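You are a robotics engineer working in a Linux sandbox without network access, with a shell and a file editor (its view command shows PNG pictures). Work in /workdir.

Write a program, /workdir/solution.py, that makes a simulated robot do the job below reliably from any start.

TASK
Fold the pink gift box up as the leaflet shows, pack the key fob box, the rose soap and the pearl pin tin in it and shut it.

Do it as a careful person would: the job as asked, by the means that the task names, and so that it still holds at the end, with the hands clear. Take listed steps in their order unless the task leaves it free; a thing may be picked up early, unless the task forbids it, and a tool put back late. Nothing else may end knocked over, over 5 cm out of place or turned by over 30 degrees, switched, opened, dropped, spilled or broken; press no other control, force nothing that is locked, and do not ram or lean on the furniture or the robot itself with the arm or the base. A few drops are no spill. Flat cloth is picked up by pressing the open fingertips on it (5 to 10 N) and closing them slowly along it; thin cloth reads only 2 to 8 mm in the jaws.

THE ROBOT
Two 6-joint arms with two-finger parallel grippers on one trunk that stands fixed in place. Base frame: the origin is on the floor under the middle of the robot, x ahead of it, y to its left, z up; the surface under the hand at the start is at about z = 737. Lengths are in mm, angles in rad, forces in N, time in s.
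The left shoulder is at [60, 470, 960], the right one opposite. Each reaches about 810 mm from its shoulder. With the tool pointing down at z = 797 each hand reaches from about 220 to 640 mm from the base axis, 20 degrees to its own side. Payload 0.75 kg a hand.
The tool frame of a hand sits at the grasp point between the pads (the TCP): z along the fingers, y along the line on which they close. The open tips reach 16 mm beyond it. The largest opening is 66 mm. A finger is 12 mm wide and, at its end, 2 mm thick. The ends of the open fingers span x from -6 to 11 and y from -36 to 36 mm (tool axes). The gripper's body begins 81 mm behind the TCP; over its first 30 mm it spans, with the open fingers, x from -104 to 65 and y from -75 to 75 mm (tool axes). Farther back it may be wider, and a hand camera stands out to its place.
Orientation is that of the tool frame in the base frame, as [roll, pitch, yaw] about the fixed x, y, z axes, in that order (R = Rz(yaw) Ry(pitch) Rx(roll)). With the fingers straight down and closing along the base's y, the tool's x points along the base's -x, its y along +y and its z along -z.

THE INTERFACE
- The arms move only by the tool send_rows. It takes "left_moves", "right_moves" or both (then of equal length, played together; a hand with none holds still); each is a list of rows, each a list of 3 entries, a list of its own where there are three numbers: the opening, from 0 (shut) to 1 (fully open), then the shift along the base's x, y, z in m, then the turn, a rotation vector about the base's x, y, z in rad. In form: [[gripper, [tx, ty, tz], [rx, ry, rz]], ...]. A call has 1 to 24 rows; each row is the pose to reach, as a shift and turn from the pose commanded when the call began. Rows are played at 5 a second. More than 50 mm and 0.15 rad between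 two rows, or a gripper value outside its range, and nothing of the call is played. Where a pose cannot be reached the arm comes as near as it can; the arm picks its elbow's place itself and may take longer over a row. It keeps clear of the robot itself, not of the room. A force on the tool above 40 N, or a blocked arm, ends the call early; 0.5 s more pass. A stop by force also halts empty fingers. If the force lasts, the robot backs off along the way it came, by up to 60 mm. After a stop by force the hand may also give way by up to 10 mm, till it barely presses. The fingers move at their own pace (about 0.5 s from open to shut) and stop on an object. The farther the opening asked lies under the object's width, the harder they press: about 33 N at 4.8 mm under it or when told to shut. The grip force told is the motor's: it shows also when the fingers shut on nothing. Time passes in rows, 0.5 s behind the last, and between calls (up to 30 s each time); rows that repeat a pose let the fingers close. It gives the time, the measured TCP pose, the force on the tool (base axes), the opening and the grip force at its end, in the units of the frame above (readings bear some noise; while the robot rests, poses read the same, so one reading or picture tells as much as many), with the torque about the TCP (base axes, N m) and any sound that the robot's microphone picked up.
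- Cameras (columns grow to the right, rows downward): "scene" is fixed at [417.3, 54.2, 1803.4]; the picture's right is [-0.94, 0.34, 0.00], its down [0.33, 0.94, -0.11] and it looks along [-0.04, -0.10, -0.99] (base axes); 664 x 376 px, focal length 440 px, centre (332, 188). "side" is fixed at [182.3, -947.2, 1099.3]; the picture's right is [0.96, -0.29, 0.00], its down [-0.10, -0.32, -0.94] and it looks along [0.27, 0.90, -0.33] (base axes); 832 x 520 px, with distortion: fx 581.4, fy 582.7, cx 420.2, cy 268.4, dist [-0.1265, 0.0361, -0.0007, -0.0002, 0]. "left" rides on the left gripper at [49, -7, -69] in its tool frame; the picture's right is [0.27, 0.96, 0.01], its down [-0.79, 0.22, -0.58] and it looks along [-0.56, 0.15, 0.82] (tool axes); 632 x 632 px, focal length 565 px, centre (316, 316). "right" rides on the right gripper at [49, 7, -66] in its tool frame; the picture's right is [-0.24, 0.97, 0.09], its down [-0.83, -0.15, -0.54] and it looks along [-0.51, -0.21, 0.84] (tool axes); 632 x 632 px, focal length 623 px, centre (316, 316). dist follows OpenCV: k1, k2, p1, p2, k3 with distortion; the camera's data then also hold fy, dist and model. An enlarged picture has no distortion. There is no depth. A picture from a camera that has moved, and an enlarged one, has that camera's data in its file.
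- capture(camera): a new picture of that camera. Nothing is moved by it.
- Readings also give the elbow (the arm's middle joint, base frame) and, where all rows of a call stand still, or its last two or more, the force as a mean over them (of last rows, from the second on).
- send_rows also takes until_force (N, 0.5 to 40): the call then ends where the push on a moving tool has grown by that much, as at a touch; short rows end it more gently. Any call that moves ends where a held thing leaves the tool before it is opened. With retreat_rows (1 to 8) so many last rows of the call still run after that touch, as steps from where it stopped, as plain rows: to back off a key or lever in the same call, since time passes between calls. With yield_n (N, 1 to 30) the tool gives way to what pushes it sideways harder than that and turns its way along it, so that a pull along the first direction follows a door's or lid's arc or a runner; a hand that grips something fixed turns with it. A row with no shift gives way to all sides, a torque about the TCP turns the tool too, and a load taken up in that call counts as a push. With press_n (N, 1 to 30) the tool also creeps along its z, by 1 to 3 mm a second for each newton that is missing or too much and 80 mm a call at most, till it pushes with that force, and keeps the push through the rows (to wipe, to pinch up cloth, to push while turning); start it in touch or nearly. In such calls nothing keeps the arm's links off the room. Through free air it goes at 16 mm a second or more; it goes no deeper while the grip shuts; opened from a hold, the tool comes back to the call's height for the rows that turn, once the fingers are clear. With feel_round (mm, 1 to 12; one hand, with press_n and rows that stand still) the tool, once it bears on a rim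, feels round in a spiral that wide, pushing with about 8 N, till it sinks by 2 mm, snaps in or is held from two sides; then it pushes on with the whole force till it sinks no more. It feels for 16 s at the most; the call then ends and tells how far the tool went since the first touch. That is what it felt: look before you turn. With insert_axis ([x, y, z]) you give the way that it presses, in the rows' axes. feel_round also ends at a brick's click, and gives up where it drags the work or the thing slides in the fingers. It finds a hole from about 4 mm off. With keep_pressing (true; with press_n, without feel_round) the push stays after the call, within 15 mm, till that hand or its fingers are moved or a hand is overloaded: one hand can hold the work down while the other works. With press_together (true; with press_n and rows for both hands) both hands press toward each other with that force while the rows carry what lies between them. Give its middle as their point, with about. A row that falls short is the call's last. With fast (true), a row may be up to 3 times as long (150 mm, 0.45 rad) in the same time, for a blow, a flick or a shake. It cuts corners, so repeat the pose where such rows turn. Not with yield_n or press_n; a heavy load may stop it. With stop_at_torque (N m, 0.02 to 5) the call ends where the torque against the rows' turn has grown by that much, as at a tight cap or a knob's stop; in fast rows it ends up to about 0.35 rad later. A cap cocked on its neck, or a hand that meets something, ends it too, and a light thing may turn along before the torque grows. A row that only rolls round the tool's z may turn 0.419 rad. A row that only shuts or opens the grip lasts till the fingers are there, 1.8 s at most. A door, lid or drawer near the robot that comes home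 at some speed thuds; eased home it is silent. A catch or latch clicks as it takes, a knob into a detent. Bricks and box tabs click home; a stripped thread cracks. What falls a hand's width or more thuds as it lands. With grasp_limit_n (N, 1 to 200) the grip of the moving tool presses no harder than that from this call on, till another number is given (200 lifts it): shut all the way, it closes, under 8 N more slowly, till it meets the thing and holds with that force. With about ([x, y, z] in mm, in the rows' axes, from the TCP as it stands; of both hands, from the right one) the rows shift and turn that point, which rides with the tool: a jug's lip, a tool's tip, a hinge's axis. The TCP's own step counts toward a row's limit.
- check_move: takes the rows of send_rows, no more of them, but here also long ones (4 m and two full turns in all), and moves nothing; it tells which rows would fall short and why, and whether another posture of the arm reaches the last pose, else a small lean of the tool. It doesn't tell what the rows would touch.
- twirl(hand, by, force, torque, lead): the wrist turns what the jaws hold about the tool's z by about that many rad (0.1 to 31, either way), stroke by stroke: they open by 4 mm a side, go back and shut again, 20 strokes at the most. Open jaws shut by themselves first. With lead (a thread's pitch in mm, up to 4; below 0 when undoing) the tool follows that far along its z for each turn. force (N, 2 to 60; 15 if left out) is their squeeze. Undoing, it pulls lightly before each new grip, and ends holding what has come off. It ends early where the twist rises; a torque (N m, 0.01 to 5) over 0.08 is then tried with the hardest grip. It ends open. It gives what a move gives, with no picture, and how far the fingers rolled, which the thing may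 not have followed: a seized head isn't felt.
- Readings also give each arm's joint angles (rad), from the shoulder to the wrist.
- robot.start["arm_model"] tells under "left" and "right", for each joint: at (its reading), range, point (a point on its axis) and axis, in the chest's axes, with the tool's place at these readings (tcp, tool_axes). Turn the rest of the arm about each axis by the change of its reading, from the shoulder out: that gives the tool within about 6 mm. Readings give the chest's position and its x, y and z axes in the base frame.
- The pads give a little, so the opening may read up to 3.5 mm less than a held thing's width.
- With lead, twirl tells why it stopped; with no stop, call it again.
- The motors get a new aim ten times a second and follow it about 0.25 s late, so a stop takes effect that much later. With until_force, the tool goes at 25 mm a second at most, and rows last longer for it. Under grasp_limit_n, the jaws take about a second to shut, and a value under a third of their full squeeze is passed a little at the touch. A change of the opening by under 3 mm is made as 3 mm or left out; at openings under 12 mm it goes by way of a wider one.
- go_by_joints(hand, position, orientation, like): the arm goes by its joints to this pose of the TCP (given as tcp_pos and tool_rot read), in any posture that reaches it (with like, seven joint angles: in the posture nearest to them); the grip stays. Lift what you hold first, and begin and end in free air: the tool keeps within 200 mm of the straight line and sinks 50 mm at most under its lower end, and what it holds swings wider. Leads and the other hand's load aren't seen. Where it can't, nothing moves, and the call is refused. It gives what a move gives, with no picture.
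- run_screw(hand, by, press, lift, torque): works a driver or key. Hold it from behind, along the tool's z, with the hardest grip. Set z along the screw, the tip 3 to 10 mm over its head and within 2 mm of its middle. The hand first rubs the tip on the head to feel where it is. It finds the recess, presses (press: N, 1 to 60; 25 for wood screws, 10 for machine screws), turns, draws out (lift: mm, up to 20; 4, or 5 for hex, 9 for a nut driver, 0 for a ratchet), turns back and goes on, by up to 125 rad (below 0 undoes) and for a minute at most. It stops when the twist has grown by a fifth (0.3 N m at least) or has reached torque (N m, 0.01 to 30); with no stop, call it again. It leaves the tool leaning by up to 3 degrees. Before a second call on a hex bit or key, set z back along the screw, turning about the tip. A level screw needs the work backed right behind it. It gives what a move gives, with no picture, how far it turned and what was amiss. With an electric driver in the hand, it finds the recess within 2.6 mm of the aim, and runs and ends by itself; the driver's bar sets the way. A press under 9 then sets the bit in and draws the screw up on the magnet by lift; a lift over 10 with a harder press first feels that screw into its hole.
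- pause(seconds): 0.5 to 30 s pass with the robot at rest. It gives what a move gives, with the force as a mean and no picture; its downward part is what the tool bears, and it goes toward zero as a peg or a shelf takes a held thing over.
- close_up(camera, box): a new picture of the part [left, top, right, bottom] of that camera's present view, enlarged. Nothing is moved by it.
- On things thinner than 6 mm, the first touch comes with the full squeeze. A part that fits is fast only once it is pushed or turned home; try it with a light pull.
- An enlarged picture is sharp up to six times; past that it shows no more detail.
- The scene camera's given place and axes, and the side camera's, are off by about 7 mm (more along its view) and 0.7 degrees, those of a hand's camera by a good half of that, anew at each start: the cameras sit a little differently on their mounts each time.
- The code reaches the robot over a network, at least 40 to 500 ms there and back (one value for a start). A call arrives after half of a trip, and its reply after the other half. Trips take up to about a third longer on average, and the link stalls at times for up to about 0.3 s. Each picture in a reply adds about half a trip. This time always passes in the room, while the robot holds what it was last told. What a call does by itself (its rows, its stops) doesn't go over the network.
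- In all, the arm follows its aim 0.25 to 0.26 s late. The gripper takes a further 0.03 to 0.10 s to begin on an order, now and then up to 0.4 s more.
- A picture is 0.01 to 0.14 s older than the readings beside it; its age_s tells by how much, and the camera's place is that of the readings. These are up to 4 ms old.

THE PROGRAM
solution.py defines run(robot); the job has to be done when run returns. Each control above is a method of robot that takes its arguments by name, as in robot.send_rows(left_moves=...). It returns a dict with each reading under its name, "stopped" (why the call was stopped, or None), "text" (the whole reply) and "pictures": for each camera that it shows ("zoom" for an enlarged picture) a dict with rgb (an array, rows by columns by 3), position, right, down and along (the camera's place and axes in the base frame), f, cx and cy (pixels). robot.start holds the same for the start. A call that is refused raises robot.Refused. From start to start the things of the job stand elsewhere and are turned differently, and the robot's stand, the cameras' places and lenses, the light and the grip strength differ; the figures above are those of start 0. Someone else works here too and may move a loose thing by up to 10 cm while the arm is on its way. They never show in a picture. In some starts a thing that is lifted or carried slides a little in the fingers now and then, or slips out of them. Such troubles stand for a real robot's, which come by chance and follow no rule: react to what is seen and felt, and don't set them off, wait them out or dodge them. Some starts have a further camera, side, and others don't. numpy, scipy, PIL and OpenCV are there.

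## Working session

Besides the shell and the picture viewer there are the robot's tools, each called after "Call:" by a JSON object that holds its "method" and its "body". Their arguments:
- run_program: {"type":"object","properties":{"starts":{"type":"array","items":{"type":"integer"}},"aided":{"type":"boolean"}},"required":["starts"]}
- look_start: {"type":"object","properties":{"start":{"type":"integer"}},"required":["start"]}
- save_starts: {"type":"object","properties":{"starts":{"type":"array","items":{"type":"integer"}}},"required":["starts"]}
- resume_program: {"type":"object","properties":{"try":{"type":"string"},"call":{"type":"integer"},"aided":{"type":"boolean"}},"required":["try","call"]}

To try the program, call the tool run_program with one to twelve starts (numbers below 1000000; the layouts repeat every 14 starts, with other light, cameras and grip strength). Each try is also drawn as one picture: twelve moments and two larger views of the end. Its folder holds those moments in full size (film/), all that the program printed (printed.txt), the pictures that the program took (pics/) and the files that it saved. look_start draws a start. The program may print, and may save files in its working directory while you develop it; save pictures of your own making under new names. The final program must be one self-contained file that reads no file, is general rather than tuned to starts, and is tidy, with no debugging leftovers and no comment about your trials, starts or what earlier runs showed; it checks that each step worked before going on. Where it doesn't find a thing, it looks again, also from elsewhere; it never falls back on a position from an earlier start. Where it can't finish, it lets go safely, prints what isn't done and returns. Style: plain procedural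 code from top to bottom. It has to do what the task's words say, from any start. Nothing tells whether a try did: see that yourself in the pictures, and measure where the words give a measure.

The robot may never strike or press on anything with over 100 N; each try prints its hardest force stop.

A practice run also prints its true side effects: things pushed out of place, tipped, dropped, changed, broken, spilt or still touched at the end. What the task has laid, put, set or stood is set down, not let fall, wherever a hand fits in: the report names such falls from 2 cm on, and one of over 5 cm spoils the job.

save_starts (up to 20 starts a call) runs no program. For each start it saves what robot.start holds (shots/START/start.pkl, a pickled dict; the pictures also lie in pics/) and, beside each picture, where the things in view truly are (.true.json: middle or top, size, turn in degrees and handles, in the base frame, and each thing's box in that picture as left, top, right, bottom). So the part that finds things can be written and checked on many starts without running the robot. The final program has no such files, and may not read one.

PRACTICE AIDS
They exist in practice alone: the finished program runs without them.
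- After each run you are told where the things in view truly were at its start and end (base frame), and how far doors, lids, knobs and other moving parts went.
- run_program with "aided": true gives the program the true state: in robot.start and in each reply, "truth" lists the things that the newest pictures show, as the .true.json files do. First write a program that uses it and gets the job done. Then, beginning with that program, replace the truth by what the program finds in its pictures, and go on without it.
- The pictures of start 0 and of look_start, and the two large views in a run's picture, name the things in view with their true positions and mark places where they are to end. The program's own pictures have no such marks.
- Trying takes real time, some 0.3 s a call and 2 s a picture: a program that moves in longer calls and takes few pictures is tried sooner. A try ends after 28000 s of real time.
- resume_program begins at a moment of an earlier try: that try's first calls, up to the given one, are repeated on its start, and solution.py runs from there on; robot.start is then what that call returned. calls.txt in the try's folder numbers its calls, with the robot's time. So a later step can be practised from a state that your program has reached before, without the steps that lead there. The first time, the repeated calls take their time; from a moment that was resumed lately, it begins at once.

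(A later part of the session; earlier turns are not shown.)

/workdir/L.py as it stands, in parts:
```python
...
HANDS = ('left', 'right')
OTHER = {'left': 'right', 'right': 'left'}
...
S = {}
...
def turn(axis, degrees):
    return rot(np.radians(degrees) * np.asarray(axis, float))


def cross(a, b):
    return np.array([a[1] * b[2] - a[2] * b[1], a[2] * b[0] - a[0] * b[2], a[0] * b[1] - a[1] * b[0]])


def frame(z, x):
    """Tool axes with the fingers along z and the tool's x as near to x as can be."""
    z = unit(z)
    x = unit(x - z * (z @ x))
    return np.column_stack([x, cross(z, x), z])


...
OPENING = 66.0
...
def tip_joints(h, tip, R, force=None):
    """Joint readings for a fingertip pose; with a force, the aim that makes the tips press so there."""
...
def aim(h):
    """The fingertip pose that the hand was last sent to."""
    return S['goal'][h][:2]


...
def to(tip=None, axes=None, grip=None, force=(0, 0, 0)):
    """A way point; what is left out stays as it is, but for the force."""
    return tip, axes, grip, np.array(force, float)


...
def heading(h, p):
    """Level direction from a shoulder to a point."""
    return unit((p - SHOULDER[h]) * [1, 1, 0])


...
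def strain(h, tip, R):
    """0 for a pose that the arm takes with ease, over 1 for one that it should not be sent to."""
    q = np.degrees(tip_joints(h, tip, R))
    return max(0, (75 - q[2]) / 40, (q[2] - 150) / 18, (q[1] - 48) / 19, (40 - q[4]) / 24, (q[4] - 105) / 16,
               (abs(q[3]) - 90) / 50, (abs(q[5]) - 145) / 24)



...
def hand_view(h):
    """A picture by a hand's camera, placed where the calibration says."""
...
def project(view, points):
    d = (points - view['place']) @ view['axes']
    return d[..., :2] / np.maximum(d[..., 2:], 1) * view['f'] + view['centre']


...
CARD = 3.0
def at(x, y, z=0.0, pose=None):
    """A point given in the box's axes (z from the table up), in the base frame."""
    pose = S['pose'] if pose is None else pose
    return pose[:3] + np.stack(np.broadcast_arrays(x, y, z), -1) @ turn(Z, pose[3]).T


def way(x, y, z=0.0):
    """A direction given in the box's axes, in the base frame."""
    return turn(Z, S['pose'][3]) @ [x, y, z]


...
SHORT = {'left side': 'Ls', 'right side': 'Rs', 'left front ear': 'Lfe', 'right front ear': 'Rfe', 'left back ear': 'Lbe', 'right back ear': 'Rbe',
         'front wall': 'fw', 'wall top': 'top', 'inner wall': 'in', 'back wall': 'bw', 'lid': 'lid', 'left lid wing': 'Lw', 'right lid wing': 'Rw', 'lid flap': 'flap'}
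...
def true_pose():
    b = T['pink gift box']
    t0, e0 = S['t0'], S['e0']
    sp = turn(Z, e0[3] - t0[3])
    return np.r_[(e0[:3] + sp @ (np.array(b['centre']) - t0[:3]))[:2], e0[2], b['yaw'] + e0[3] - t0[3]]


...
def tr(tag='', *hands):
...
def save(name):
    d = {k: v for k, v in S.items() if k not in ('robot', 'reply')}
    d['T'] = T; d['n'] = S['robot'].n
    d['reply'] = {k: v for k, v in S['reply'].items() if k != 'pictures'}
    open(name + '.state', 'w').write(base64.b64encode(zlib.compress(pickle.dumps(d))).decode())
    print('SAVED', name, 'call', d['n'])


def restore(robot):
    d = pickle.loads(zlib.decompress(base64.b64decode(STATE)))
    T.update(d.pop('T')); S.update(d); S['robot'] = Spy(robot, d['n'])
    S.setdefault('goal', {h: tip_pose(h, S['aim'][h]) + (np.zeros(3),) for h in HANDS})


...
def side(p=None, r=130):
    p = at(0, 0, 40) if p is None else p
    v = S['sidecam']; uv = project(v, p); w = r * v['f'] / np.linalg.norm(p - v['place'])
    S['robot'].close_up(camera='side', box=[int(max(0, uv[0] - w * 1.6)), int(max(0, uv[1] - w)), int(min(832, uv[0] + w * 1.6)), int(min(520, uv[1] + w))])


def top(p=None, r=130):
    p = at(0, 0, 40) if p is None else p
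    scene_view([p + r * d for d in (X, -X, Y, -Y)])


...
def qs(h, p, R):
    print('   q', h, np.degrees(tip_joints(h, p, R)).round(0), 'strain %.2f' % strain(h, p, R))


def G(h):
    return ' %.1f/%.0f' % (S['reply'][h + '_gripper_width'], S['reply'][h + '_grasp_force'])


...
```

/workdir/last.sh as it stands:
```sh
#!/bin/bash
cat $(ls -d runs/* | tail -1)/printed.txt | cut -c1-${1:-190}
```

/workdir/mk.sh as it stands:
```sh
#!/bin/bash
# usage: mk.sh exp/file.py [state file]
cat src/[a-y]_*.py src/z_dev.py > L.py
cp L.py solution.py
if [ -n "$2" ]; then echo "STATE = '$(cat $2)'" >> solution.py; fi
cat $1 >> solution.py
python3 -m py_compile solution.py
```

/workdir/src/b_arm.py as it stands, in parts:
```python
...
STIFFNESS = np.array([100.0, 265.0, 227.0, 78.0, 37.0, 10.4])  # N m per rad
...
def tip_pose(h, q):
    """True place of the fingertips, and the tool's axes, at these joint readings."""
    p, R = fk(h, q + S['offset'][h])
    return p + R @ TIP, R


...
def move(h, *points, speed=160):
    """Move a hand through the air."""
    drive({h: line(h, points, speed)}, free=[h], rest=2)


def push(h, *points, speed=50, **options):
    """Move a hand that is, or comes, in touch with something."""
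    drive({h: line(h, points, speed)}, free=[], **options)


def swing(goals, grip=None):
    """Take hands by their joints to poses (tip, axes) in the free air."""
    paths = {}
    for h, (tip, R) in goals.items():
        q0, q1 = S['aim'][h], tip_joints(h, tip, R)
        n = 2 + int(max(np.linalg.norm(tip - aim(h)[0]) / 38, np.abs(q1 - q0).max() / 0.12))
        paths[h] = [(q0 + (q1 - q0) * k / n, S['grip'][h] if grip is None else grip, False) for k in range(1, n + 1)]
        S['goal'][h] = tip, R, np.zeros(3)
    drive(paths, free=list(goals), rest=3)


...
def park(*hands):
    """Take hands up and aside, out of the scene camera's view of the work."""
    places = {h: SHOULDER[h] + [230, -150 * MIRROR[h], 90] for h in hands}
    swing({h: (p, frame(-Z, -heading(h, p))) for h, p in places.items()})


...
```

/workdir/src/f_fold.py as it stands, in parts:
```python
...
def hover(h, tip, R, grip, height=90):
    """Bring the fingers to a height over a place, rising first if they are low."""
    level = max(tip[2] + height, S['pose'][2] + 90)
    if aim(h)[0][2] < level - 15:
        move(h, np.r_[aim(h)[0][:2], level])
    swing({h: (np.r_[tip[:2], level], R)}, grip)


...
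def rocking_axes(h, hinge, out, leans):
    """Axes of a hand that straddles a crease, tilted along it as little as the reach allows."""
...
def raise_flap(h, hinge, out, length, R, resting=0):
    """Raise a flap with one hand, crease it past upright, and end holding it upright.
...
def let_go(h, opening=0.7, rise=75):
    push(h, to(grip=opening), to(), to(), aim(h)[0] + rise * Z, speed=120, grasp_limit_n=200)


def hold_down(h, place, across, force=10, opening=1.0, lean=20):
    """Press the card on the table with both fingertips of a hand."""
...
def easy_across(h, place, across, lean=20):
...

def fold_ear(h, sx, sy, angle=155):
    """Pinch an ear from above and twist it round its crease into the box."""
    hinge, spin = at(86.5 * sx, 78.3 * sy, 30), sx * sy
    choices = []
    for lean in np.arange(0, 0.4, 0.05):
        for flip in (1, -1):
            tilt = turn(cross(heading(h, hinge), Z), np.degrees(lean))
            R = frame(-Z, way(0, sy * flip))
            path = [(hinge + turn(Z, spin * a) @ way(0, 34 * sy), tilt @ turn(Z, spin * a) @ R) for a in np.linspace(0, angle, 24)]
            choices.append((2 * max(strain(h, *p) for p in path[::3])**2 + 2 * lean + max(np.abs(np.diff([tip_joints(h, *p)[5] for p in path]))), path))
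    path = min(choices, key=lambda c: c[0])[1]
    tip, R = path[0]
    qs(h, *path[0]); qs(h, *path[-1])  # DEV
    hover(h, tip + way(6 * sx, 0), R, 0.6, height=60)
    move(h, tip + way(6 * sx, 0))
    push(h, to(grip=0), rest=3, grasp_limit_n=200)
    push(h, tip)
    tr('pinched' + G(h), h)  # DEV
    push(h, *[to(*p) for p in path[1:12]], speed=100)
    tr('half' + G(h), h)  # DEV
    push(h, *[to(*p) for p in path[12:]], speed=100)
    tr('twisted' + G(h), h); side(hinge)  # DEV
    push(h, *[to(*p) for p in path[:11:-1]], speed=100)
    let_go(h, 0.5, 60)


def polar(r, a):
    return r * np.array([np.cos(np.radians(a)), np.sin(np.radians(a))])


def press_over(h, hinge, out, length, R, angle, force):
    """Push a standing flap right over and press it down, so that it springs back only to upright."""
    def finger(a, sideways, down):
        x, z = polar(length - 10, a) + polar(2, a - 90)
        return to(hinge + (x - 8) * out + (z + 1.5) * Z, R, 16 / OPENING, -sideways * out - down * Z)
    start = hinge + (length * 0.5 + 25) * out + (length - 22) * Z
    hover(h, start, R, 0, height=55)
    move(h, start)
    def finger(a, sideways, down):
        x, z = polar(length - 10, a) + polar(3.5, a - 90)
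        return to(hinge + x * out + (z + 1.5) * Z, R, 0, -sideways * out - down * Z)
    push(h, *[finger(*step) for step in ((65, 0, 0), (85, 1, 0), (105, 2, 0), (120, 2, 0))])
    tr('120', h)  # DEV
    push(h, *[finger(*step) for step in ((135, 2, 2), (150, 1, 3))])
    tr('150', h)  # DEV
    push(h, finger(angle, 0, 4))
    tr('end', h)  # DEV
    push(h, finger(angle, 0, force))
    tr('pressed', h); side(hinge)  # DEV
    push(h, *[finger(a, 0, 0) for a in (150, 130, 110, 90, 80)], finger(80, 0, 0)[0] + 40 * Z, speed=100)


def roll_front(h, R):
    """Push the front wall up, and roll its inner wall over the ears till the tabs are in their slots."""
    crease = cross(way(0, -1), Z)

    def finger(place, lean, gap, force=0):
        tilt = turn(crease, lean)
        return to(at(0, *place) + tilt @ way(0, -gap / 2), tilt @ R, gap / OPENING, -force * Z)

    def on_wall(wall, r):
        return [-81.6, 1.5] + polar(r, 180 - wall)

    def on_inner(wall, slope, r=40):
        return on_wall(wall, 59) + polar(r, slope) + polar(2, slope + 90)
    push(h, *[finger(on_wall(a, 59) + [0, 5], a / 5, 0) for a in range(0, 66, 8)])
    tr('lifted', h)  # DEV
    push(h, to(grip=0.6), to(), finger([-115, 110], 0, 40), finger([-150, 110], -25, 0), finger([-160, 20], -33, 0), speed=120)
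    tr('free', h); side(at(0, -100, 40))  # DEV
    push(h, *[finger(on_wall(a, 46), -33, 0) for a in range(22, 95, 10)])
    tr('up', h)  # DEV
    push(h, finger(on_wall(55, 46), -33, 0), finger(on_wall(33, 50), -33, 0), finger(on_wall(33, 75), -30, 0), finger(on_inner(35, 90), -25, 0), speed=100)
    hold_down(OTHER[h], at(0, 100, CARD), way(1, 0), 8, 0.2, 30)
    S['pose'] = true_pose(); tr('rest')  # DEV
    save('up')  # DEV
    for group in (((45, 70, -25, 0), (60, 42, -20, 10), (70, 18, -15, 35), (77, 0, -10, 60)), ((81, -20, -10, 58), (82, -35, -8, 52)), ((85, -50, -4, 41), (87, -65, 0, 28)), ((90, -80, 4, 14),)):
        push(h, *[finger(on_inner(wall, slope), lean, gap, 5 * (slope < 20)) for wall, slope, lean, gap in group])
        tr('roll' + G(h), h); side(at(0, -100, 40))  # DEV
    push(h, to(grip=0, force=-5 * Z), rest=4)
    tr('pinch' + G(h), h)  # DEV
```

```bash
cd /workdir && python3 - <<'E'
s=open('src/f_fold.py').read()
a=s.index("def press_over"); b=s.index("def roll_front")
s=s[:a]+'''def press_over(h, hinge, out, length, R, angle):
    """Push a standing flap right over and press it down, so that it springs back only to upright."""
    def finger(a, r):
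        x, z = polar(r, a) + polar(2.5, a - 90)
        return hinge + x * out + (z + 1.5) * Z
    start = hinge + (length * 0.5 + 25) * out + (length - 22) * Z
    hover(h, start, R, 0, height=55)
    move(h, start)
    push(h, *[finger(a, length - 12) for a in (65, 85, 105)])
    for a in [115, 125, 135] + list(np.arange(141, angle + 1, 4)):
        move(h, finger(a, length - 7), speed=50)
        tr('%d %s' % (a, effort(h).round()), h)  # DEV
        if np.linalg.norm(S['reply'][h + '_contact_force']) > 31:
            break
    relax(h)
    push(h, *[finger(a, length - 9) for a in (145, 130, 110, 90, 75)], finger(75, length - 9) + 40 * Z, speed=100)


'''+s[b:]
open('src/f_fold.py','w').write(s)
s=open('src/b_arm.py').read()
s=s.replace('''def swing(goals''','''def effort(h):
    """The force at the fingertips that the learnt miss stands for."""
    q = S['aim'][h]
    levers = np.array([tip_pose(h, q + 1e-4 * e)[0] - tip_pose(h, q)[0] for e in np.eye(6)]) * 10
    return np.linalg.lstsq(levers, -S['bias'][h] * STIFFNESS, rcond=None)[0]


def relax(h):
    """Forget the miss that a hand has learnt while it pushed on something."""
    S['bias'][h] = np.zeros(6)


def swing(goals''')
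open('src/b_arm.py','w').write(s)
E
cat > exp/e23.py <<'E'
def run(robot):
    restore(robot)
    for k in ('left back ear', 'right back ear', 'right lid wing'): SHORT.pop(k)
    top(r=250)
    hold_down('left', at(0, -115, CARD), way(1, 0), 14, 0.55)
    for sx, angle in ((1, 165), (-1, 165)):
        hinge, out = at(86.5 * sx, 25), way(sx, 0)
        R = easy_across('right', hinge, out, 15)
        press_over('right', hinge, out, 53, R, angle)
        tr('done'); S['pose'] = true_pose()
    let_go('left', 0.55)
    park(*HANDS)
    top(r=250); tr('end'); S['pose'] = true_pose(); print(S['pose']); save('sides')
E
./mk.sh exp/e23.py runs/037_start4/sides.state
```

```text
(no output)
```

Call:
{"method": "resume_program", "body": {"try": "037_start4", "call": 111, "aided": true}}

```text
start 4: the program ran to its end; ended at 328 s after 38 calls; force stops 0; side effects: none; picture: runs/049_start4/film.png
truly, at the start (base frame, mm): pink gift box middle [395.0, -13.0, 735.0], turned -179.0 degrees; key fob box middle [404.0, 385.0, 743.0], turned 174.0 degrees; pink gift box inside top [395.0, -15.0, 737.0], turned -179.0 degrees; rose soap middle [523.0, 276.0, 743.0], turned -164.0 degrees; pearl pin tin middle [251.0, 241.0, 743.0], turned 58.0 degrees; pink gift box right side middle [282.0, -16.0, 735.0], turned to -0.0 degrees (shut 90.0, open 0.0); pink gift box front wall middle [393.0, 95.0, 735.0], turned to -0.0 degrees (shut 90.0, open 0.0); pink gift box right front ear middle [280.0, 92.0, 735.0], turned to -0.0 degrees (shut 90.0, open 0.0); pink gift box wall top middle [392.0, 125.0, 735.0], turned to -0.0 degrees (shut 90.0, open 0.0); pink gift box back wall middle [397.0, -121.0, 735.0], turned to -0.0 degrees (shut 90.0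, open 0.0); pink gift box inner wall middle [391.0, 154.0, 735.0], turned to -0.0 degrees (shut 90.0, open 0.0); pink gift box right back ear middle [284.0, -123.0, 735.0], turned to 0.0 degrees (shut 90.0, open 0.0); pink gift box left side middle [508.0, -11.0, 735.0], turned to -0.0 degrees (shut 90.0, open 0.0); pink gift box left front ear middle [506.0, 97.0, 735.0], turned to -0.0 degrees (shut 90.0, open 0.0); pink gift box left back ear middle [510.0, -118.0, 735.0], turned to 0.0 degrees (shut 90.0, open 0.0); pink gift box lid middle [399.0, -224.0, 735.0], turned to 0.0 degrees (shut 90.0, open 0.0)
truly, at the end (base frame, mm): pink gift box middle [369.0, -6.0, 735.0], turned 180.0 degrees; key fob box middle [404.0, 385.0, 743.0], turned 174.0 degrees; pink gift box inside top [369.0, -8.0, 737.0], turned 180.0 degrees; rose soap middle [523.0, 276.0, 743.0], turned -164.0 degrees; pearl pin tin middle [251.0, 241.0, 743.0], turned 58.0 degrees; grey plug middle [339.0, -504.0, 740.0], turned 1.0 degrees
truly, parts that move: pink gift box right side turns from 90 (shut) to 0 (open) degrees: -0 at the start, -0 to 162.9 on the way, 93 at the end; pink gift box front wall turns from 90 (shut) to 0 (open) degrees: -0 at the start, -0 to 1 on the way, -0 at the end; pink gift box right front ear turns from 90 (shut) to 0 (open) degrees: -0 at the start, -76.8 to -0 on the way, -37.3 at the end; pink gift box wall top turns from 90 (shut) to 0 (open) degrees: -0 at the start, -0.1 to 0.3 on the way, 0.3 at the end; pink gift box back wall turns from 90 (shut) to 0 (open) degrees: -0 at the start, -1.4 to -0 on the way, -0 at the end; pink gift box inner wall turns from 90 (shut) to 0 (open) degrees: -0 at the start, -0 to 0.1 on the way, 0.1 at the end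; pink gift box right back ear turns from 90 (shut) to 0 (open) degrees: 0 at the start, -77 to 0 on the way, -37.4 at the end; pink gift box left side turns from 90 (shut) to 0 (open) degrees: -0 at the start, -0 to 154.6 on the way, 89.7 at the end
box[0. 0.] 0 t0 | r [55.3 23.1 36.9] e[-0.4 -1.9  1.1] F[6. 5. 4.]
[124] 141 [ 5. -1. -7.] Ls=63.2 Rs=138.1 Rfe=-4.1 box[-1.  0.] 0 t0 | r [53.8 23.1 35. ] e[ 1.4 -1.9  2.6] F[6. 6. 5.]
[125] 145 [  7.   1. -11.] Ls=63.2 Rs=141.2 Rfe=-8.8 box[-1.  0.] 0 t0 | r [52.  23.2 33.3] e[ 1.7 -1.8  3.3] F[ 8.  6. 10.]
[126] 149 [  8.   2. -14.] Ls=63.2 Rs=144.9 Rfe=-16.7 box[-1.  0.] 0 t0 | r [50.1 23.1 30.8] e[ 1.8 -1.9  3.4] F[10.  8. 14.]
[127] 153 [  9.   2. -17.] Ls=63.2 Rs=148.4 Rfe=-25.5 box[-1.  0.] 0 t0 | r [48.3 23.  28.2] e[ 1.7 -2.   3.6] F[11.  9. 20.]
[128] 157 [ 10.   2. -20.] Ls=63.2 Rs=151.4 Rfe=-35.1 box[-1.  0.] 0 t0 | r [47.  23.2 26.1] e[ 1.9 -1.8  4.3] F[14. 12. 24.]
[129] 161 [ 11.   3. -23.] Ls=63.2 Rs=156.9 Rfe=-53.8 box[-1.  0.] -0 t0 | r [44.7 22.9 22.1] e[ 0.9 -2.1  3.3] F[13. 12. 26.]
[130] 165 [ 12.   3. -25.] Ls=63.2 Rs=162.9 Rfe=-76.8 box[-1.  0.] -0 t0 | r [42.9 22.8 17.8] e[ 0.2 -2.2  2. ] F[13. 11. 27.]
[131] done Ls=63.2 Rs=93.0 Rfe=-37.3 box[-1.  0.] -0 t0
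[135] 115 [ 2.  6. -5.] Ls=112.2 Rs=93.0 Rfe=-37.3 box[0. 0.] 0 t0 | r [-74.9  27.2  41.5] e[-5.5  2.2 -2.8] F[-9. -6. -3.]
[136] 125 [-0.  5. -4.] Ls=119.9 Rs=93.0 Rfe=-37.3 box[0. 0.] 0 t0 | r [-67.4  27.4  42.1] e[-5.2  2.4  1.5] F[-10.  -5.   1.]
[137] 135 [-1.  3. -5.] Ls=134.2 Rs=93.0 Rfe=-37.3 box[0. 0.] 0 t0 | r [-56.   22.9  38.6] e[-0.3 -2.1  2.8] F[-8. -4. -1.]
[138] 141 [ 0.  5. -9.] Ls=136.2 Rs=93.0 Lfe=-2.0 Rfe=-37.3 box[0. 0.] 0 t0 | r [-54.5  23.1  37.5] e[-2.2 -1.9  5.1] F[-9. -6.  1.]
[139] 145 [  2.   7. -13.] Ls=139.2 Rs=93.0 Lfe=-5.5 Rfe=-37.3 box[0. 0.] 0 t0 | r [-53.   22.9  35.6] e[-2.8 -2.1  5.6] F[-8. -4.  5.]
[140] 149 [  1.   7. -16.] Ls=142.0 Rs=93.0 Lfe=-10.3 Rfe=-37.3 box[0. 0.] 0 t0 | r [-51.6  22.9  33.5] e[-3.2 -2.1  6.1] F[-3.  1. 12.]
[141] 153 [  1.   8. -19.] Ls=145.3 Rs=93.0 Lfe=-18.1 Rfe=-37.3 box[0. 0.] 0 t0 | r [-49.9  22.9  31.4] e[-3.2 -2.1  6.8] F[-6. -2. 15.]
[142] 157 [  1.   8. -23.] Ls=148.3 Rs=93.0 Lfe=-26.1 Rfe=-37.3 box[0. 0.] 0 t0 | r [-48.9  22.7  29.2] e[-3.8 -2.3  7.4] F[-2.  1. 20.]
[143] 161 [  1.   8. -28.] Ls=150.6 Rs=93.0 Lfe=-33.5 Rfe=-37.3 box[0. 0.] 0 t0 | r [-47.9  22.5  27.3] e[-4.1 -2.5  8.4] F[-4.  0. 23.]
[144] 165 [  1.   9. -33.] Ls=154.6 Rs=93.0 Lfe=-47.1 Rfe=-37.3 box[0. 0.] 0 t0 | r [-46.3  22.5  24.6] e[-3.6 -2.5  8.8] F[-4.  1. 27.]
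[145] done Ls=89.7 Rs=93.0 Lfe=-25.4 Rfe=-37.3 box[0. 0.] 0 t0
[149] end Ls~89.7 Rs~93.0 Lfe~-25.4 Rfe~-37.3 box[0. 0.] 0 t0
[368.7  -7.8 735.1 539.9]
SAVED sides call 149
```

```bash
cd /workdir && python3 - <<'E'
s=open('src/f_fold.py').read()
a=s.index("def fold_ear"); b=s.index("def polar")
s=s[:a]+'''def fold_ear(h, sx, sy, first, angle=160):
    """Pinch an ear from above and twist it round its crease into the box."""
    hinge, spin = at(86.5 * sx, 78.3 * sy, 35), sx * sy
    choices = []
    for lean in np.arange(0, 0.4, 0.05):
        for flip in (1, -1):
            tilt = turn(cross(heading(h, hinge), Z), np.degrees(lean))
            R = frame(-Z, way(0, sy * flip))
            path = [(hinge + turn(Z, spin * a) @ way(0, 36 * sy), tilt @ turn(Z, spin * a) @ R) for a in np.linspace(first, angle, 25)]
            choices.append((2 * max(strain(h, *p) for p in path[::3])**2 + 2 * lean + max(np.abs(np.diff([tip_joints(h, *p)[5] for p in path]))), path))
    path = min(choices, key=lambda c: c[0])[1]
    tip, R = path[0]
    qs(h, *path[0]); qs(h, *path[-1])  # DEV
    hover(h, tip, R, 0.6, height=60)
    move(h, tip)
    push(h, to(grip=0), rest=3, grasp_limit_n=200)
    push(h, *[to(*p) for p in path[1:]], speed=100)
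    tr('twisted' + G(h), h)  # DEV
    push(h, *[to(*p) for p in path[:14:-1]], speed=100)
    let_go(h, 0.5, 60)


'''+s[b:]
open('src/f_fold.py','w').write(s)
E
cat > exp/e20.py <<'E'
def run(robot):
    restore(robot)
    SHORT.pop('right lid wing')
    for h, sy, y, angle in (('left', -1, 130, 160), ('right', 1, -120, 160)):
        hold_down(OTHER[h], at(0, y, CARD), way(1, 0), 8)
        for sx in (1, -1):
            fold_ear(h, sx, sy, -20, angle)
            tr('done'); S['pose'] = true_pose()
        let_go(OTHER[h], 1)
        park(*HANDS)
    top(r=200); side(); tr('end'); print(S['pose']); save('ears')
    for k in ('left back ear', 'right back ear'): SHORT.pop(k)
    h, hinge, out = 'left', at(0, -141.2), way(0, -1)
    hold_down('right', at(0, 10, CARD), way(1, 0), 13, 0.6, 30)
    R = rocking_axes(h, hinge, out, (-3, 20, 42))
    raise_flap(h, hinge, out, 51.3, R)
    tr('curled'); S['pose'] = true_pose(); save('curled')
E
sed -i "s/^    hold_down('right', at(0, 10, CARD), way(1, 0), 13, 0.6, 30)/    hold_down('right', at(0, 110, CARD), way(1, 0), 10, 1, 30)/" exp/e20.py
./mk.sh exp/e20.py runs/049_start4/sides.state
```

```text
(no output)
```

Call:
{"method": "resume_program", "body": {"try": "049_start4", "call": 149, "aided": true}}

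```text
start 4: the program ran to its end; ended at 552 s after 80 calls; force stops 0; side effects: order box inner is still touched; order box back is still touched; picture: runs/050_start4/film.png
truly, at the start (base frame, mm): pink gift box middle [395.0, -13.0, 735.0], turned -179.0 degrees; key fob box middle [404.0, 385.0, 743.0], turned 174.0 degrees; pink gift box inside top [395.0, -15.0, 737.0], turned -179.0 degrees; rose soap middle [523.0, 276.0, 743.0], turned -164.0 degrees; pearl pin tin middle [251.0, 241.0, 743.0], turned 58.0 degrees; pink gift box right side middle [282.0, -16.0, 735.0], turned to -0.0 degrees (shut 90.0, open 0.0); pink gift box front wall middle [393.0, 95.0, 735.0], turned to -0.0 degrees (shut 90.0, open 0.0); pink gift box right front ear middle [280.0, 92.0, 735.0], turned to -0.0 degrees (shut 90.0, open 0.0); pink gift box wall top middle [392.0, 125.0, 735.0], turned to -0.0 degrees (shut 90.0, open 0.0); pink gift box back wall middle [397.0, -121.0, 735.0], turned to -0.0 degrees (shut 90.0, open 0.0); pink gift box inner wall middle [391.0, 154.0, 735.0], turned to -0.0 degrees (shut 90.0, open 0.0); pink gift box right back ear middle [284.0, -123.0, 735.0], turned to 0.0 degrees (shut 90.0, open 0.0); pink gift box left side middle [508.0, -11.0, 735.0], turned to -0.0 degrees (shut 90.0, open 0.0); pink gift box left front ear middle [506.0, 97.0, 735.0], turned to -0.0 degrees (shut 90.0, open 0.0); pink gift box left back ear middle [510.0, -118.0, 735.0], turned to 0.0 degrees (shut 90.0, open 0.0); pink gift box lid middle [399.0, -224.0, 735.0], turned to 0.0 degrees (shut 90.0, open 0.0)
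truly, at the end (base frame, mm): pink gift box middle [370.0, -5.0, 735.0], turned 180.0 degrees; key fob box middle [404.0, 385.0, 743.0], turned 174.0 degrees; pink gift box inside top [370.0, -7.0, 737.0], turned 180.0 degrees; rose soap middle [523.0, 276.0, 743.0], turned -164.0 degrees; pearl pin tin middle [251.0, 241.0, 743.0], turned 58.0 degrees; pink gift box inner wall middle [371.0, 138.0, 763.0], turned to 69.0 degrees (shut 90.0, open 0.0); pink gift box wall top middle [371.0, 133.0, 736.0], turned to 16.1 degrees (shut 90.0, open 0.0); pink gift box back wall middle [369.0, -113.0, 735.0], turned to -0.0 degrees (shut 90.0, open 0.0); pink gift box front wall middle [371.0, 103.0, 735.0], turned to -0.0 degrees (shut 90.0, open 0.0); pink gift box right back ear middle [313.0, -86.0, 761.0], turned to 84.3 degrees (shut 90.0, open 0.0); pink gift box left back ear middle [426.0, -87.0, 761.0], turned to 83.8 degrees (shut 90.0, open 0.0); pink gift box right front ear middle [314.0, 77.0, 761.0], turned to 83.8 degrees (shut 90.0, open 0.0); pink gift box left front ear middle [428.0, 75.0, 761.0], turned to 86.2 degrees (shut 90.0, open 0.0); pink gift box lid middle [368.0, -216.0, 735.0], turned to 0.0 degrees (shut 90.0, open 0.0); pink gift box right lid wing middle [266.0, -219.0, 736.0], turned to 1.3 degrees (shut 90.0, open 0.0); pink gift box left lid wing middle [471.0, -221.0, 735.0], turned to 0.8 degrees (shut 90.0, open 0.0)
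truly, parts that move: pink gift box right side turns from 90 (shut) to 0 (open) degrees: -0 at the start, -0 to 162.9 on the way, 89.2 at the end; pink gift box front wall turns from 90 (shut) to 0 (open) degrees: -0 at the start, -2.4 to 1.4 on the way, -0 at the end; pink gift box right front ear turns from 90 (shut) to 0 (open) degrees: -0 at the start, -76.8 to 155.8 on the way, 83.8 at the end; pink gift box wall top turns from 90 (shut) to 0 (open) degrees: -0 at the start, -0.1 to 34.6 on the way, 16.1 at the end; pink gift box back wall turns from 90 (shut) to 0 (open) degrees: -0 at the start, -5.7 to 0.4 on the way, -0 at the end; pink gift box inner wall turns from 90 (shut) to 0 (open) degrees: -0 at the start, -0 to 91.8 on the way, 69 at the end; pink gift box right back ear turns from 90 (shut) to 0 (open) degrees: 0 at the start, -77 to 158.7 on the way, 84.3 at the end; pink gift box left side turns from 90 (shut) to 0 (open) degrees: -0 at the start, -0 to 154.6 on the way, 90.6 at the end
1.  -1.  58. -13.] strain 0.00
[160] twisted 2.0/33 Ls~89.7 Rs=88.0 Lfe~-25.4 Rfe=155.8 Lbe=-25.5 Rbe=-37.4 bw=-3.8 lid=3.1 box[0. 0.] 0 t1 | l [ 71.3 -43.4  34.8] e[-2.9  1.1 -0.2] F[-6. 11. -5.]
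[162] done Ls~89.7 Rs=89.2 Lfe~-25.4 Rfe=83.7 Lbe=-25.5 Rbe=-37.4 bw=-1.2 box[0. 0.] 0 t0
   q left [ 42.  44.  78.  -0.  48. -73.] strain 0.00
   q left [ 49.  49.  67.  -2.  53. 114.] strain 0.19
[169] twisted 2.8/32 Ls=94.8 Rs~89.2 Lfe=157.0 Rfe=83.7 Lbe=-25.5 Rbe=-37.4 fw=1.4 bw=-5.7 lid=4.3 box[-1.  0.] 0 t1 | l [-71.2 -42.3  35.4] e[3.  2.2 0.4] F[ 6. -6.  3.]
[171] done Ls=90.2 Rs~89.2 Lfe=86.3 Rfe=83.7 Lbe=-25.5 Rbe=-37.4 bw=-1.4 lid=1.1 box[-1. -3.] -1 t0
   q right [ 60.  29. 106.  -1.  45. 174.] strain 1.19
   q right [62. 40. 84. -1. 55. -5.] strain 0.00
[185] twisted 2.0/33 Ls=90.1 Rs=87.4 Lfe=86.2 Rfe=83.7 Lbe=-25.5 Rbe=158.7 fw=-2.4 top=1.9 box[1. 2.] 1 t0 | r [73.7 41.4 35.3] e[-0.5 -3.1  0.3] F[-3. -6. -6.]
[187] done Ls=90.1 Rs=89.2 Lfe=86.2 Rfe=83.6 Lbe=-25.5 Rbe=84.4 top=1.4 box[2. 2.] 1 t0
   q right [ 42.  44.  77.  -0.  50. -66.] strain 0.00
   q right [ 48.  49.  67.  -1.  55. 121.] strain 0.19
[194] twisted 2.8/33 Ls=92.0 Rs=89.2 Lfe=86.2 Rfe=83.6 Lbe=156.7 Rbe=84.4 fw=-1.6 top=1.4 box[0. 0.] 0 t0 | r [-70.1  42.2  34. ] e[ 4.1 -2.3 -1. ] F[5. 5. 2.]
[196] done Ls=90.6 Rs=89.2 Lfe=86.3 Rfe=83.6 Lbe=83.9 Rbe=84.4 top=1.3 box[-1.  0.] 0 t0
[201] end Ls~90.6 Rs~89.2 Lfe~86.3 Rfe~83.6 Lbe~83.8 Rbe~84.4 top~1.3 box[0. 0.] 0 t0
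[368.7  -6.8 735.1 539.9]
SAVED ears call 201
[210] shut 0 58.8/13 Ls~90.6 Rs~89.2 Lfe=86.3 Rfe=83.6 top=1.2 box[0. 0.] 0 t0 | l [   1.5 -163.3    2.7] e[ 1.5 -0.8 -0.1] F[ 4. -4. 20.]
[215] rocked 42 53.5/12 Ls~90.6 Rs~89.2 Lfe=86.2 Rfe=105.4 top=7.1 in=41.5 box[0. 0.] 0 t0 | l [   0.2 -154.6   21.7] e[ 0.2 -2.   0.9] F[ 13. -16.  27.]
[219] shut 20 58.0/12 Ls~90.6 Rs~89.2 Lfe=86.2 Rfe=83.8 in=17.3 box[0. 0.] 0 t0 | l [   0.6 -160.2    2.8] e[ 0.6 -0.8  0. ] F[ 3. -4. 18.]
[224] rocked 42 46.0/11 Ls~90.6 Rs~89.2 Lfe=86.2 Rfe=103.9 top=1.9 in=65.0 box[-1.  0.] 0 t0 | l [  -0.  -153.2   20.8] e[-0.  -5.7  2.2] F[ 12. -16.  22.]
[227] pinch 2.0/33 Ls~90.6 Rs~89.2 Lfe=86.2 Rfe=83.7 top=5.6 in=83.6 box[-1.  0.] 0 t0 | l [  -0.3 -141.2    4.1] e[-0.3 -9.3  0.3] F[  9. -13.  19.]
[228] over 1.8/33 Ls~90.6 Rs~89.2 Lfe=86.2 Rfe=96.8 top=34.6 in=91.8 box[-1.  0.] 0 t0 | l [  -0.  -137.9    7.9] e[-0.   3.4  3.1] F[ 3. -5.  5.]
[229] curled Ls~90.6 Rs~89.2 Lfe=86.2 Rfe=83.8 top=16.1 in=69.0 box[-1.  0.] 0 t0
SAVED curled call 229
```

```bash
cd /workdir && ./last.sh | head -14
```

```text
   q left [ 60.  30. 104.  -1.  47. 165.] strain 0.84
   q left [ 62.  41.  81.  -1.  58. -13.] strain 0.00
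[160] twisted 2.0/33 Ls~89.7 Rs=88.0 Lfe~-25.4 Rfe=155.8 Lbe=-25.5 Rbe=-37.4 bw=-3.8 lid=3.1 box[0. 0.] 0 t1 | l [ 71.3 -43.4  34.8] e[-2.9  1.1 -0.2] F[-6. 11. -5.]
[162] done Ls~89.7 Rs=89.2 Lfe~-25.4 Rfe=83.7 Lbe=-25.5 Rbe=-37.4 bw=-1.2 box[0. 0.] 0 t0
   q left [ 42.  44.  78.  -0.  48. -73.] strain 0.00
   q left [ 49.  49.  67.  -2.  53. 114.] strain 0.19
[169] twisted 2.8/32 Ls=94.8 Rs~89.2 Lfe=157.0 Rfe=83.7 Lbe=-25.5 Rbe=-37.4 fw=1.4 bw=-5.7 lid=4.3 box[-1.  0.] 0 t1 | l [-71.2 -42.3  35.4] e[3.  2.2 0.4] F[ 6. -6.  3.]
[171] done Ls=90.2 Rs~89.2 Lfe=86.3 Rfe=83.7 Lbe=-25.5 Rbe=-37.4 bw=-1.4 lid=1.1 box[-1. -3.] -1 t0
   q right [ 60.  29. 106.  -1.  45. 174.] strain 1.19
   q right [62. 40. 84. -1. 55. -5.] strain 0.00
[185] twisted 2.0/33 Ls=90.1 Rs=87.4 Lfe=86.2 Rfe=83.7 Lbe=-25.5 Rbe=158.7 fw=-2.4 top=1.9 box[1. 2.] 1 t0 | r [73.7 41.4 35.3] e[-0.5 -3.1  0.3] F[-3. -6. -6.]
[187] done Ls=90.1 Rs=89.2 Lfe=86.2 Rfe=83.6 Lbe=-25.5 Rbe=84.4 top=1.4 box[2. 2.] 1 t0
   q right [ 42.  44.  77.  -0.  50. -66.] strain 0.00
   q right [ 48.  49.  67.  -1.  55. 121.] strain 0.19
```

```bash
cd /workdir && cat > exp/e25.py <<'E'
def run(robot):
    restore(robot)
    for k in ('left back ear', 'right back ear', 'right lid wing', 'left side', 'left front ear'): SHORT.pop(k)
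    h, hinge, out = 'left', at(0, -81.6, 30), way(0, -1)
    crease = cross(way(0, -1), Z)
    R = rocking_axes(h, at(0, -141.2), out, (-3, 20, 42))

    def both(outer, inner, force=0):
        d = np.subtract(inner, outer)
        return to(at(0, *np.add(inner, outer) / 2), turn(crease, -np.degrees(np.arctan2(d[1], d[0]))) @ R, min(1, np.linalg.norm(d) / OPENING), -force * Z)

    def on_wall(wall, r):
        return [-81.6, 1.5] + polar(r, 180 - wall)

    def straddle(o):
        return both(o, o + polar(46, 52))
    for aa in ((0, 8, 16, 24, 32), (40, 48, 56, 64)):
        push(h, *[to(at(0, *on_wall(a, 57) + [0, 4]), turn(crease, a / 5) @ R) for a in aa])
        tr('lifted', h)
    R = rocking_axes(h, hinge, out, (-52, -25, 5))
    push(h, to(grip=0.6), to(), at(0, -125, 115), speed=120)
    move(h, straddle(np.array([-185, 90])), straddle(np.array([-170, 22])))
    tr('rest'); save('rest')
    push(h, *[straddle(on_wall(w, 42) - polar(2, 90 - w)) for w in (25, 37, 50, 65, 78, 89)])
    tr('up' + G(h), h)
    for o, i in (((-89, 42), (-51, 70)), ((-95, 48), (-50, 61)), ((-95, 46), (-50, 53)), ((-93, 40), (-52, 45)),
                 ((-91, 36), (-53, 41)), ((-90, 33), (-55, 37)), ((-89, 30), (-57, 33)), ((-88, 27), (-60, 29)), ((-86, 22), (-66, 23))):
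        move(h, both(o, i), speed=50)
        tr('roll' + G(h) + str(effort(h).round()), h)
        if effort(h)[2] < -20: side(at(0, -100, 40)); return
    side(at(0, -100, 40))
    relax(h)
    push(h, both((-78.4, 20), (-78.3, 20)), rest=4)
    tr('pinch' + G(h), h); side(at(0, -100, 40)); save('pinched')
    push(h, to(force=-10 * Z))
    tr('down' + G(h), h)
    let_go(h, 0.5); tr('free')
    let_go('right', 0.2)
    park(*HANDS)
    side(); top(r=250); tr('end'); S['pose'] = true_pose(); print(S['pose']); save('front')
E
./mk.sh exp/e25.py runs/050_start4/curled.state
```

```text
(no output)
```

Call:
{"method": "resume_program", "body": {"try": "050_start4", "call": 229, "aided": true}}

```text
start 4: the program ran to its end; ended at 596 s after 24 calls; force stops 0; side effects: none; picture: runs/051_start4/film.png
truly, at the start (base frame, mm): pink gift box middle [395.0, -13.0, 735.0], turned -179.0 degrees; key fob box middle [404.0, 385.0, 743.0], turned 174.0 degrees; pink gift box inside top [395.0, -15.0, 737.0], turned -179.0 degrees; rose soap middle [523.0, 276.0, 743.0], turned -164.0 degrees; pearl pin tin middle [251.0, 241.0, 743.0], turned 58.0 degrees; pink gift box right side middle [282.0, -16.0, 735.0], turned to -0.0 degrees (shut 90.0, open 0.0); pink gift box front wall middle [393.0, 95.0, 735.0], turned to -0.0 degrees (shut 90.0, open 0.0); pink gift box right front ear middle [280.0, 92.0, 735.0], turned to -0.0 degrees (shut 90.0, open 0.0); pink gift box wall top middle [392.0, 125.0, 735.0], turned to -0.0 degrees (shut 90.0, open 0.0); pink gift box back wall middle [397.0, -121.0, 735.0], turned to -0.0 degrees (shut 90.0, open 0.0); pink gift box inner wall middle [391.0, 154.0, 735.0], turned to -0.0 degrees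 (shut 90.0, open 0.0); pink gift box right back ear middle [284.0, -123.0, 735.0], turned to 0.0 degrees (shut 90.0, open 0.0); pink gift box left side middle [508.0, -11.0, 735.0], turned to -0.0 degrees (shut 90.0, open 0.0); pink gift box left front ear middle [506.0, 97.0, 735.0], turned to -0.0 degrees (shut 90.0, open 0.0); pink gift box left back ear middle [510.0, -118.0, 735.0], turned to 0.0 degrees (shut 90.0, open 0.0); pink gift box lid middle [399.0, -224.0, 735.0], turned to 0.0 degrees (shut 90.0, open 0.0)
truly, at the end (base frame, mm): pink gift box middle [367.0, -6.0, 735.0], turned 178.0 degrees; key fob box middle [404.0, 385.0, 743.0], turned 174.0 degrees; pink gift box inside top [367.0, -8.0, 737.0], turned 178.0 degrees; rose soap middle [523.0, 276.0, 743.0], turned -164.0 degrees; pearl pin tin middle [251.0, 241.0, 743.0], turned 58.0 degrees; grey plug middle [339.0, -504.0, 740.0], turned 1.0 degrees
truly, parts that move: pink gift box right side turns from 90 (shut) to 0 (open) degrees: -0 at the start, -0 to 93 on the way, 89.9 at the end; pink gift box front wall turns from 90 (shut) to 0 (open) degrees: -0 at the start, -2.4 to 90.6 on the way, 51.4 at the end; pink gift box right front ear turns from 90 (shut) to 0 (open) degrees: -0 at the start, -37.3 to 155.8 on the way, 87.2 at the end; pink gift box wall top turns from 90 (shut) to 0 (open) degrees: -0 at the start, -0 to 58.3 on the way, 28.6 at the end; pink gift box back wall turns from 90 (shut) to 0 (open) degrees: -0 at the start, -5.7 to 5.1 on the way, 0 at the end; pink gift box inner wall turns from 90 (shut) to 0 (open) degrees: -0 at the start, -0 to 131.4 on the way, 73.9 at the end; pink gift box right back ear turns from 90 (shut) to 0 (open) degrees: 0 at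 the start, -37.4 to 158.7 on the way, 84.2 at the end; pink gift box left side turns from 90 (shut) to 0 (open) degrees: -0 at the start, -0 to 95.9 on the way, 89.8 at the end
[230] lifted Rs~89.2 Rfe=83.8 fw=7.0 top=18.9 in=66.6 bw=5.1 box[-1.  0.] -1 t5 | l [  -0.4 -138.2   33.6] e[-0.4 -8.2 -2.1] F[  8. -10.   2.]
[231] lifted Rs~89.2 Rfe=85.9 fw=49.5 top=15.1 in=37.9 bw=1.4 box[-3.  1.] -2 t1 | l [  -4.4 -115.9   55.6] e[-4.4 -9.3 -1.1] F[  5. -10.   2.]
[233] rest Rs~89.2 Rfe=83.7 fw=21.0 top=14.9 in=50.5 box[-3.  1.] -2 t0
SAVED rest call 233
[234] up 46.2/2 Rs=86.8 Rfe=88.3 fw=78.6 top=18.0 in=60.1 bw=1.0 box[-3.  1.] -2 t1 | l [ -4.8 -74.9  59.6] e[-4.8 -4.7 -1.9] F[ 6. -7.  3.]
[235] roll 46.0/0[ 2. -4. -4.] Rs=86.8 Rfe=88.6 fw=81.0 top=20.5 in=67.2 box[-3.  1.] -2 t0 | l [ -3.9 -70.7  56.1] e[-3.9 -0.7  0.1] F[-0. -1. -2.]
[236] roll 46.0/0[ 3. -5. -6.] Rs=86.8 Rfe=88.2 fw=77.8 top=23.4 in=77.4 box[-3.  1.] -2 t0 | l [ -0.1 -71.7  56.7] e[-0.1  0.8  2.2] F[ 4. -4.  2.]
[237] roll 46.0/0[ 3. -5. -7.] Rs=86.8 Rfe=88.2 fw=77.7 top=26.4 in=86.5 box[-3.  1.] -2 t0 | l [ -0.  -72.2  50.8] e[-0.   0.3  1.3] F[ 3. -4.  3.]
[238] roll 41.0/0[ 4. -5. -9.] Rs=88.3 Rfe=88.7 fw=79.6 top=28.3 in=95.1 box[-3.  1.] -2 t0 | l [ -0.1 -71.5  44. ] e[-0.1  1.   1.5] F[ 4. -5.  4.]
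[239] roll 38.2/0[  4.  -6. -10.] Rs=89.4 Rfe=89.0 fw=81.8 top=28.3 in=100.9 box[-3.  1.] -2 t0 | l [  0.4 -70.4  39.5] e[0.4 1.6 1. ] F[-1.  1.  5.]
[240] roll 35.8/0[ 4. -4. -9.] Rs=89.5 Rfe=89.3 fw=85.3 top=25.6 in=111.3 box[-3.  1.] -2 t0 | l [  1.3 -71.3  34.8] e[ 1.3  1.2 -0.2] F[ 2. -1.  4.]
[241] roll 32.0/0[ 4. -3. -9.] Rs=89.5 Rfe=89.4 fw=86.9 top=26.7 in=115.9 box[-3.  1.] -2 t0 | l [  2.4 -71.1  31.6] e[2.4 1.9 0.1] F[ 4. -4.  4.]
[242] roll 28.5/1[ 5. -3. -9.] Rs=89.5 Rfe=89.5 fw=89.0 top=27.3 in=124.5 box[-3.  1.] -2 t0 | l [  2.2 -73.1  27.9] e[ 2.2  0.9 -0.1] F[ 4. -3.  4.]
[243] roll 20.8/2[ 5. -2. -9.] Rs=89.5 Rfe=89.9 fw=90.4 top=28.7 in=131.4 box[-3.  1.] -2 t0 | l [  1.7 -72.9  23.1] e[1.7 3.1 0.6] F[ 5. -2.  4.]
[245] pinch 8.5/32 Rs=89.8 Rfe=90.0 fw=90.6 top=52.8 in=124.9 box[-3.  1.] -2 t0 | l [  1.9 -77.2  22.6] e[1.9 1.1 2.6] F[ 4. -5.  2.]
SAVED pinched call 246
[247] down 8.0/33 Rs=89.9 Rfe=90.0 fw=90.5 top=58.3 in=121.1 box[-3.  1.] -2 t0 | l [  1.6 -77.6  22.1] e[1.6 0.8 2.1] F[-1.  2. 18.]
[248] free Rs=89.9 Rfe=87.3 fw=51.6 top=28.6 in=74.0 box[-3.  1.] -2 t0
[253] end Rs~89.9 Rfe~87.2 fw~51.4 top~28.6 in~73.9 box[3. 1.] -2 t0
[366.7  -7.8 735.1 537.9]
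SAVED front call 253
```

```bash
cd /workdir && cat > exp/e26.py <<'E'
def run(robot):
    restore(robot)
    for k in ('left back ear', 'right back ear', 'right lid wing', 'left side', 'left front ear'): SHORT.pop(k)
    h = 'left'
    crease = cross(way(0, -1), Z)
    tip, R = aim(h)
    for a, f in ((0, 15), (3, 15), (6, 15), (9, 18), (12, 18), (15, 18), (18, 18)):
        gap = 9 * np.cos(np.radians(a)) + 32 * np.sin(np.radians(a))
        p = tip + way(0, -4.5, 32) + turn(crease, a) @ way(0, gap / 2, -32)
        push(h, to(p, turn(crease, a) @ R, 0, -f * Z))
        tr('lean %d' % a + G(h), h)
    side(at(0, -100, 40))
    push(h, to(grip=0.5), to(), to(tip, R))
    let_go(h, 0.5); tr('free')
    let_go('right', 0.2)
    park(*HANDS)
    side(); top(r=250); tr('end'); S['pose'] = true_pose(); print(S['pose']); save('front')
E
./mk.sh exp/e26.py runs/051_start4/pinched.state
```

```text
(no output)
```

Call:
{"method": "resume_program", "body": {"try": "051_start4", "call": 246, "aided": true}}

```text
start 4: the program ran to its end; ended at 607 s after 15 calls; force stops 0; side effects: none; picture: runs/052_start4/film.png
truly, at the start (base frame, mm): pink gift box middle [395.0, -13.0, 735.0], turned -179.0 degrees; key fob box middle [404.0, 385.0, 743.0], turned 174.0 degrees; pink gift box inside top [395.0, -15.0, 737.0], turned -179.0 degrees; rose soap middle [523.0, 276.0, 743.0], turned -164.0 degrees; pearl pin tin middle [251.0, 241.0, 743.0], turned 58.0 degrees; pink gift box right side middle [282.0, -16.0, 735.0], turned to -0.0 degrees (shut 90.0, open 0.0); pink gift box front wall middle [393.0, 95.0, 735.0], turned to -0.0 degrees (shut 90.0, open 0.0); pink gift box right front ear middle [280.0, 92.0, 735.0], turned to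 -0.0 degrees (shut 90.0, open 0.0); pink gift box wall top middle [392.0, 125.0, 735.0], turned to -0.0 degrees (shut 90.0, open 0.0); pink gift box back wall middle [397.0, -121.0, 735.0], turned to -0.0 degrees (shut 90.0, open 0.0); pink gift box inner wall middle [391.0, 154.0, 735.0], turned to -0.0 degrees (shut 90.0, open 0.0); pink gift box right back ear middle [284.0, -123.0, 735.0], turned to 0.0 degrees (shut 90.0, open 0.0); pink gift box left side middle [508.0, -11.0, 735.0], turned to -0.0 degrees (shut 90.0, open 0.0); pink gift box left front ear middle [506.0, 97.0, 735.0], turned to -0.0 degrees (shut 90.0, open 0.0); pink gift box left back ear middle [510.0, -118.0, 735.0], turned to 0.0 degrees (shut 90.0, open 0.0); pink gift box lid middle [399.0, -224.0, 735.0], turned to 0.0 degrees (shut 90.0, open 0.0)
truly, at the end (base frame, mm): pink gift box middle [369.0, -6.0, 735.0], turned 178.0 degrees; key fob box middle [404.0, 385.0, 743.0], turned 174.0 degrees; pink gift box inside top [369.0, -7.0, 737.0], turned 178.0 degrees; rose soap middle [523.0, 276.0, 743.0], turned -164.0 degrees; pearl pin tin middle [251.0, 241.0, 743.0], turned 58.0 degrees; grey plug middle [339.0, -504.0, 740.0], turned 1.0 degrees
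truly, parts that move: pink gift box right side turns from 90 (shut) to 0 (open) degrees: -0 at the start, -0 to 90 on the way, 90 at the end; pink gift box front wall turns from 90 (shut) to 0 (open) degrees: -0 at the start, -0 to 90.6 on the way, 51.9 at the end; pink gift box right front ear turns from 90 (shut) to 0 (open) degrees: -0 at the start, -0 to 90 on the way, 87.3 at the end; pink gift box wall top turns from 90 (shut) to 0 (open) degrees: -0 at the start, -0 to 60.3 on the way, 33.7 at the end; pink gift box back wall turns from 90 (shut) to 0 (open) degrees: -0 at the start, -0 to 5.1 on the way, -0 at the end; pink gift box inner wall turns from 90 (shut) to 0 (open) degrees: -0 at the start, -0 to 131.4 on the way, 74 at the end; pink gift box right back ear turns from 90 (shut) to 0 (open) degrees: 0 at the start, 0 to 84.3 on the way, 84.1 at the end; pink gift box left side turns from 90 (shut) to 0 (open) degrees: -0 at the start, -0 to 90 on the way, 89.8 at the end
[247] lean 0 8.0/33 Rs=89.9 Rfe=90.0 fw=90.5 top=58.5 in=120.9 box[-3.  1.] -2 t0 | l [  1.7 -77.6  22.1] e[1.7 0.7 2.1] F[-1.  1. 20.]
[248] lean 3 8.2/33 Rs=89.9 Rfe=90.0 fw=90.5 top=59.4 in=120.1 box[-3.  1.] -2 t0 | l [  1.8 -77.7  21.9] e[1.8 1.5 2.1] F[ 3. -6. 18.]
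[249] lean 6 8.5/33 Rs=90.0 Rfe=90.0 fw=90.5 top=59.9 in=119.6 box[-3.  1.] -2 t0 | l [  1.5 -78.   21.8] e[1.5 2.1 2.3] F[ 5. -7. 18.]
[250] lean 9 9.5/33 Rs=90.0 Rfe=90.0 fw=90.5 top=60.1 in=119.4 box[-3.  1.] -2 t0 | l [  1.4 -78.3  21.5] e[1.4 2.7 2.2] F[  8. -10.  22.]
[251] lean 12 11.0/33 Rs=90.0 Rfe=90.0 fw=90.5 top=60.2 in=119.3 box[-3.  1.] -2 t0 | l [  1.6 -78.8  21.3] e[1.6 3.2 2.2] F[  9. -11.  23.]
[252] lean 15 12.8/33 Rs=90.0 Rfe=90.0 fw=90.5 top=60.3 in=119.3 box[-3.  1.] -2 t0 | l [  1.6 -79.4  21. ] e[1.6 3.5 2.1] F[ 10. -13.  23.]
[253] lean 18 14.5/33 Rs=90.0 Rfe=90.0 fw=90.5 top=60.3 in=119.3 box[-3.  1.] -2 t0 | l [  1.5 -80.2  20.6] e[1.5 3.8 1.9] F[ 12. -15.  24.]
[256] free Rs~90.0 Rfe=87.3 fw=52.1 top=33.8 in=74.1 box[-3.  1.] -2 t0
[261] end Rs~90.0 Rfe~87.3 fw~51.9 top~33.7 in~74.0 box[1. 1.] -2 t0
[368.7  -7.8 735.1 537.9]
SAVED front call 261
```

```bash
cd /workdir && cat >> src/z_dev.py <<'E'

def peek(h, p, r=20):
    v = hand_view(h); uv = project(v, p); w = max(52, r * v['f'] / np.linalg.norm(p - v['place']))
    uv = np.clip(uv, w, 631 - w)
    S['robot'].close_up(camera=h, box=[int(uv[0] - w), int(uv[1] - w), int(uv[0] + w), int(uv[1] + w)])

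E
cat > exp/e26.py <<'E'
def run(robot):
    restore(robot)
    for k in ('left back ear', 'right back ear', 'right lid wing', 'left side', 'left front ear'): SHORT.pop(k)
    h = 'left'
    tip, R = aim(h)
    push(h, to(force=-12 * Z))
    let_go('right', 1)
    Rr = aim('right')[1]
    print(Rr.round(2))
    for x, y, z in ((20, 60, 60), (-20, 60, 60)):
        move('right', at(x, y, z))
        peek('right', at(48 * np.sign(x), -75, 5), 25)
    tr('seen' + G(h), h)
    for g in (9, 12, 16):
        push(h, to(grip=g / OPENING), rest=4)
        tr('open' + G(h), h)
        peek('right', at(-48, -75, 5), 25)
E
./mk.sh exp/e26.py runs/051_start4/pinched.state
```

```text
(no output)
```

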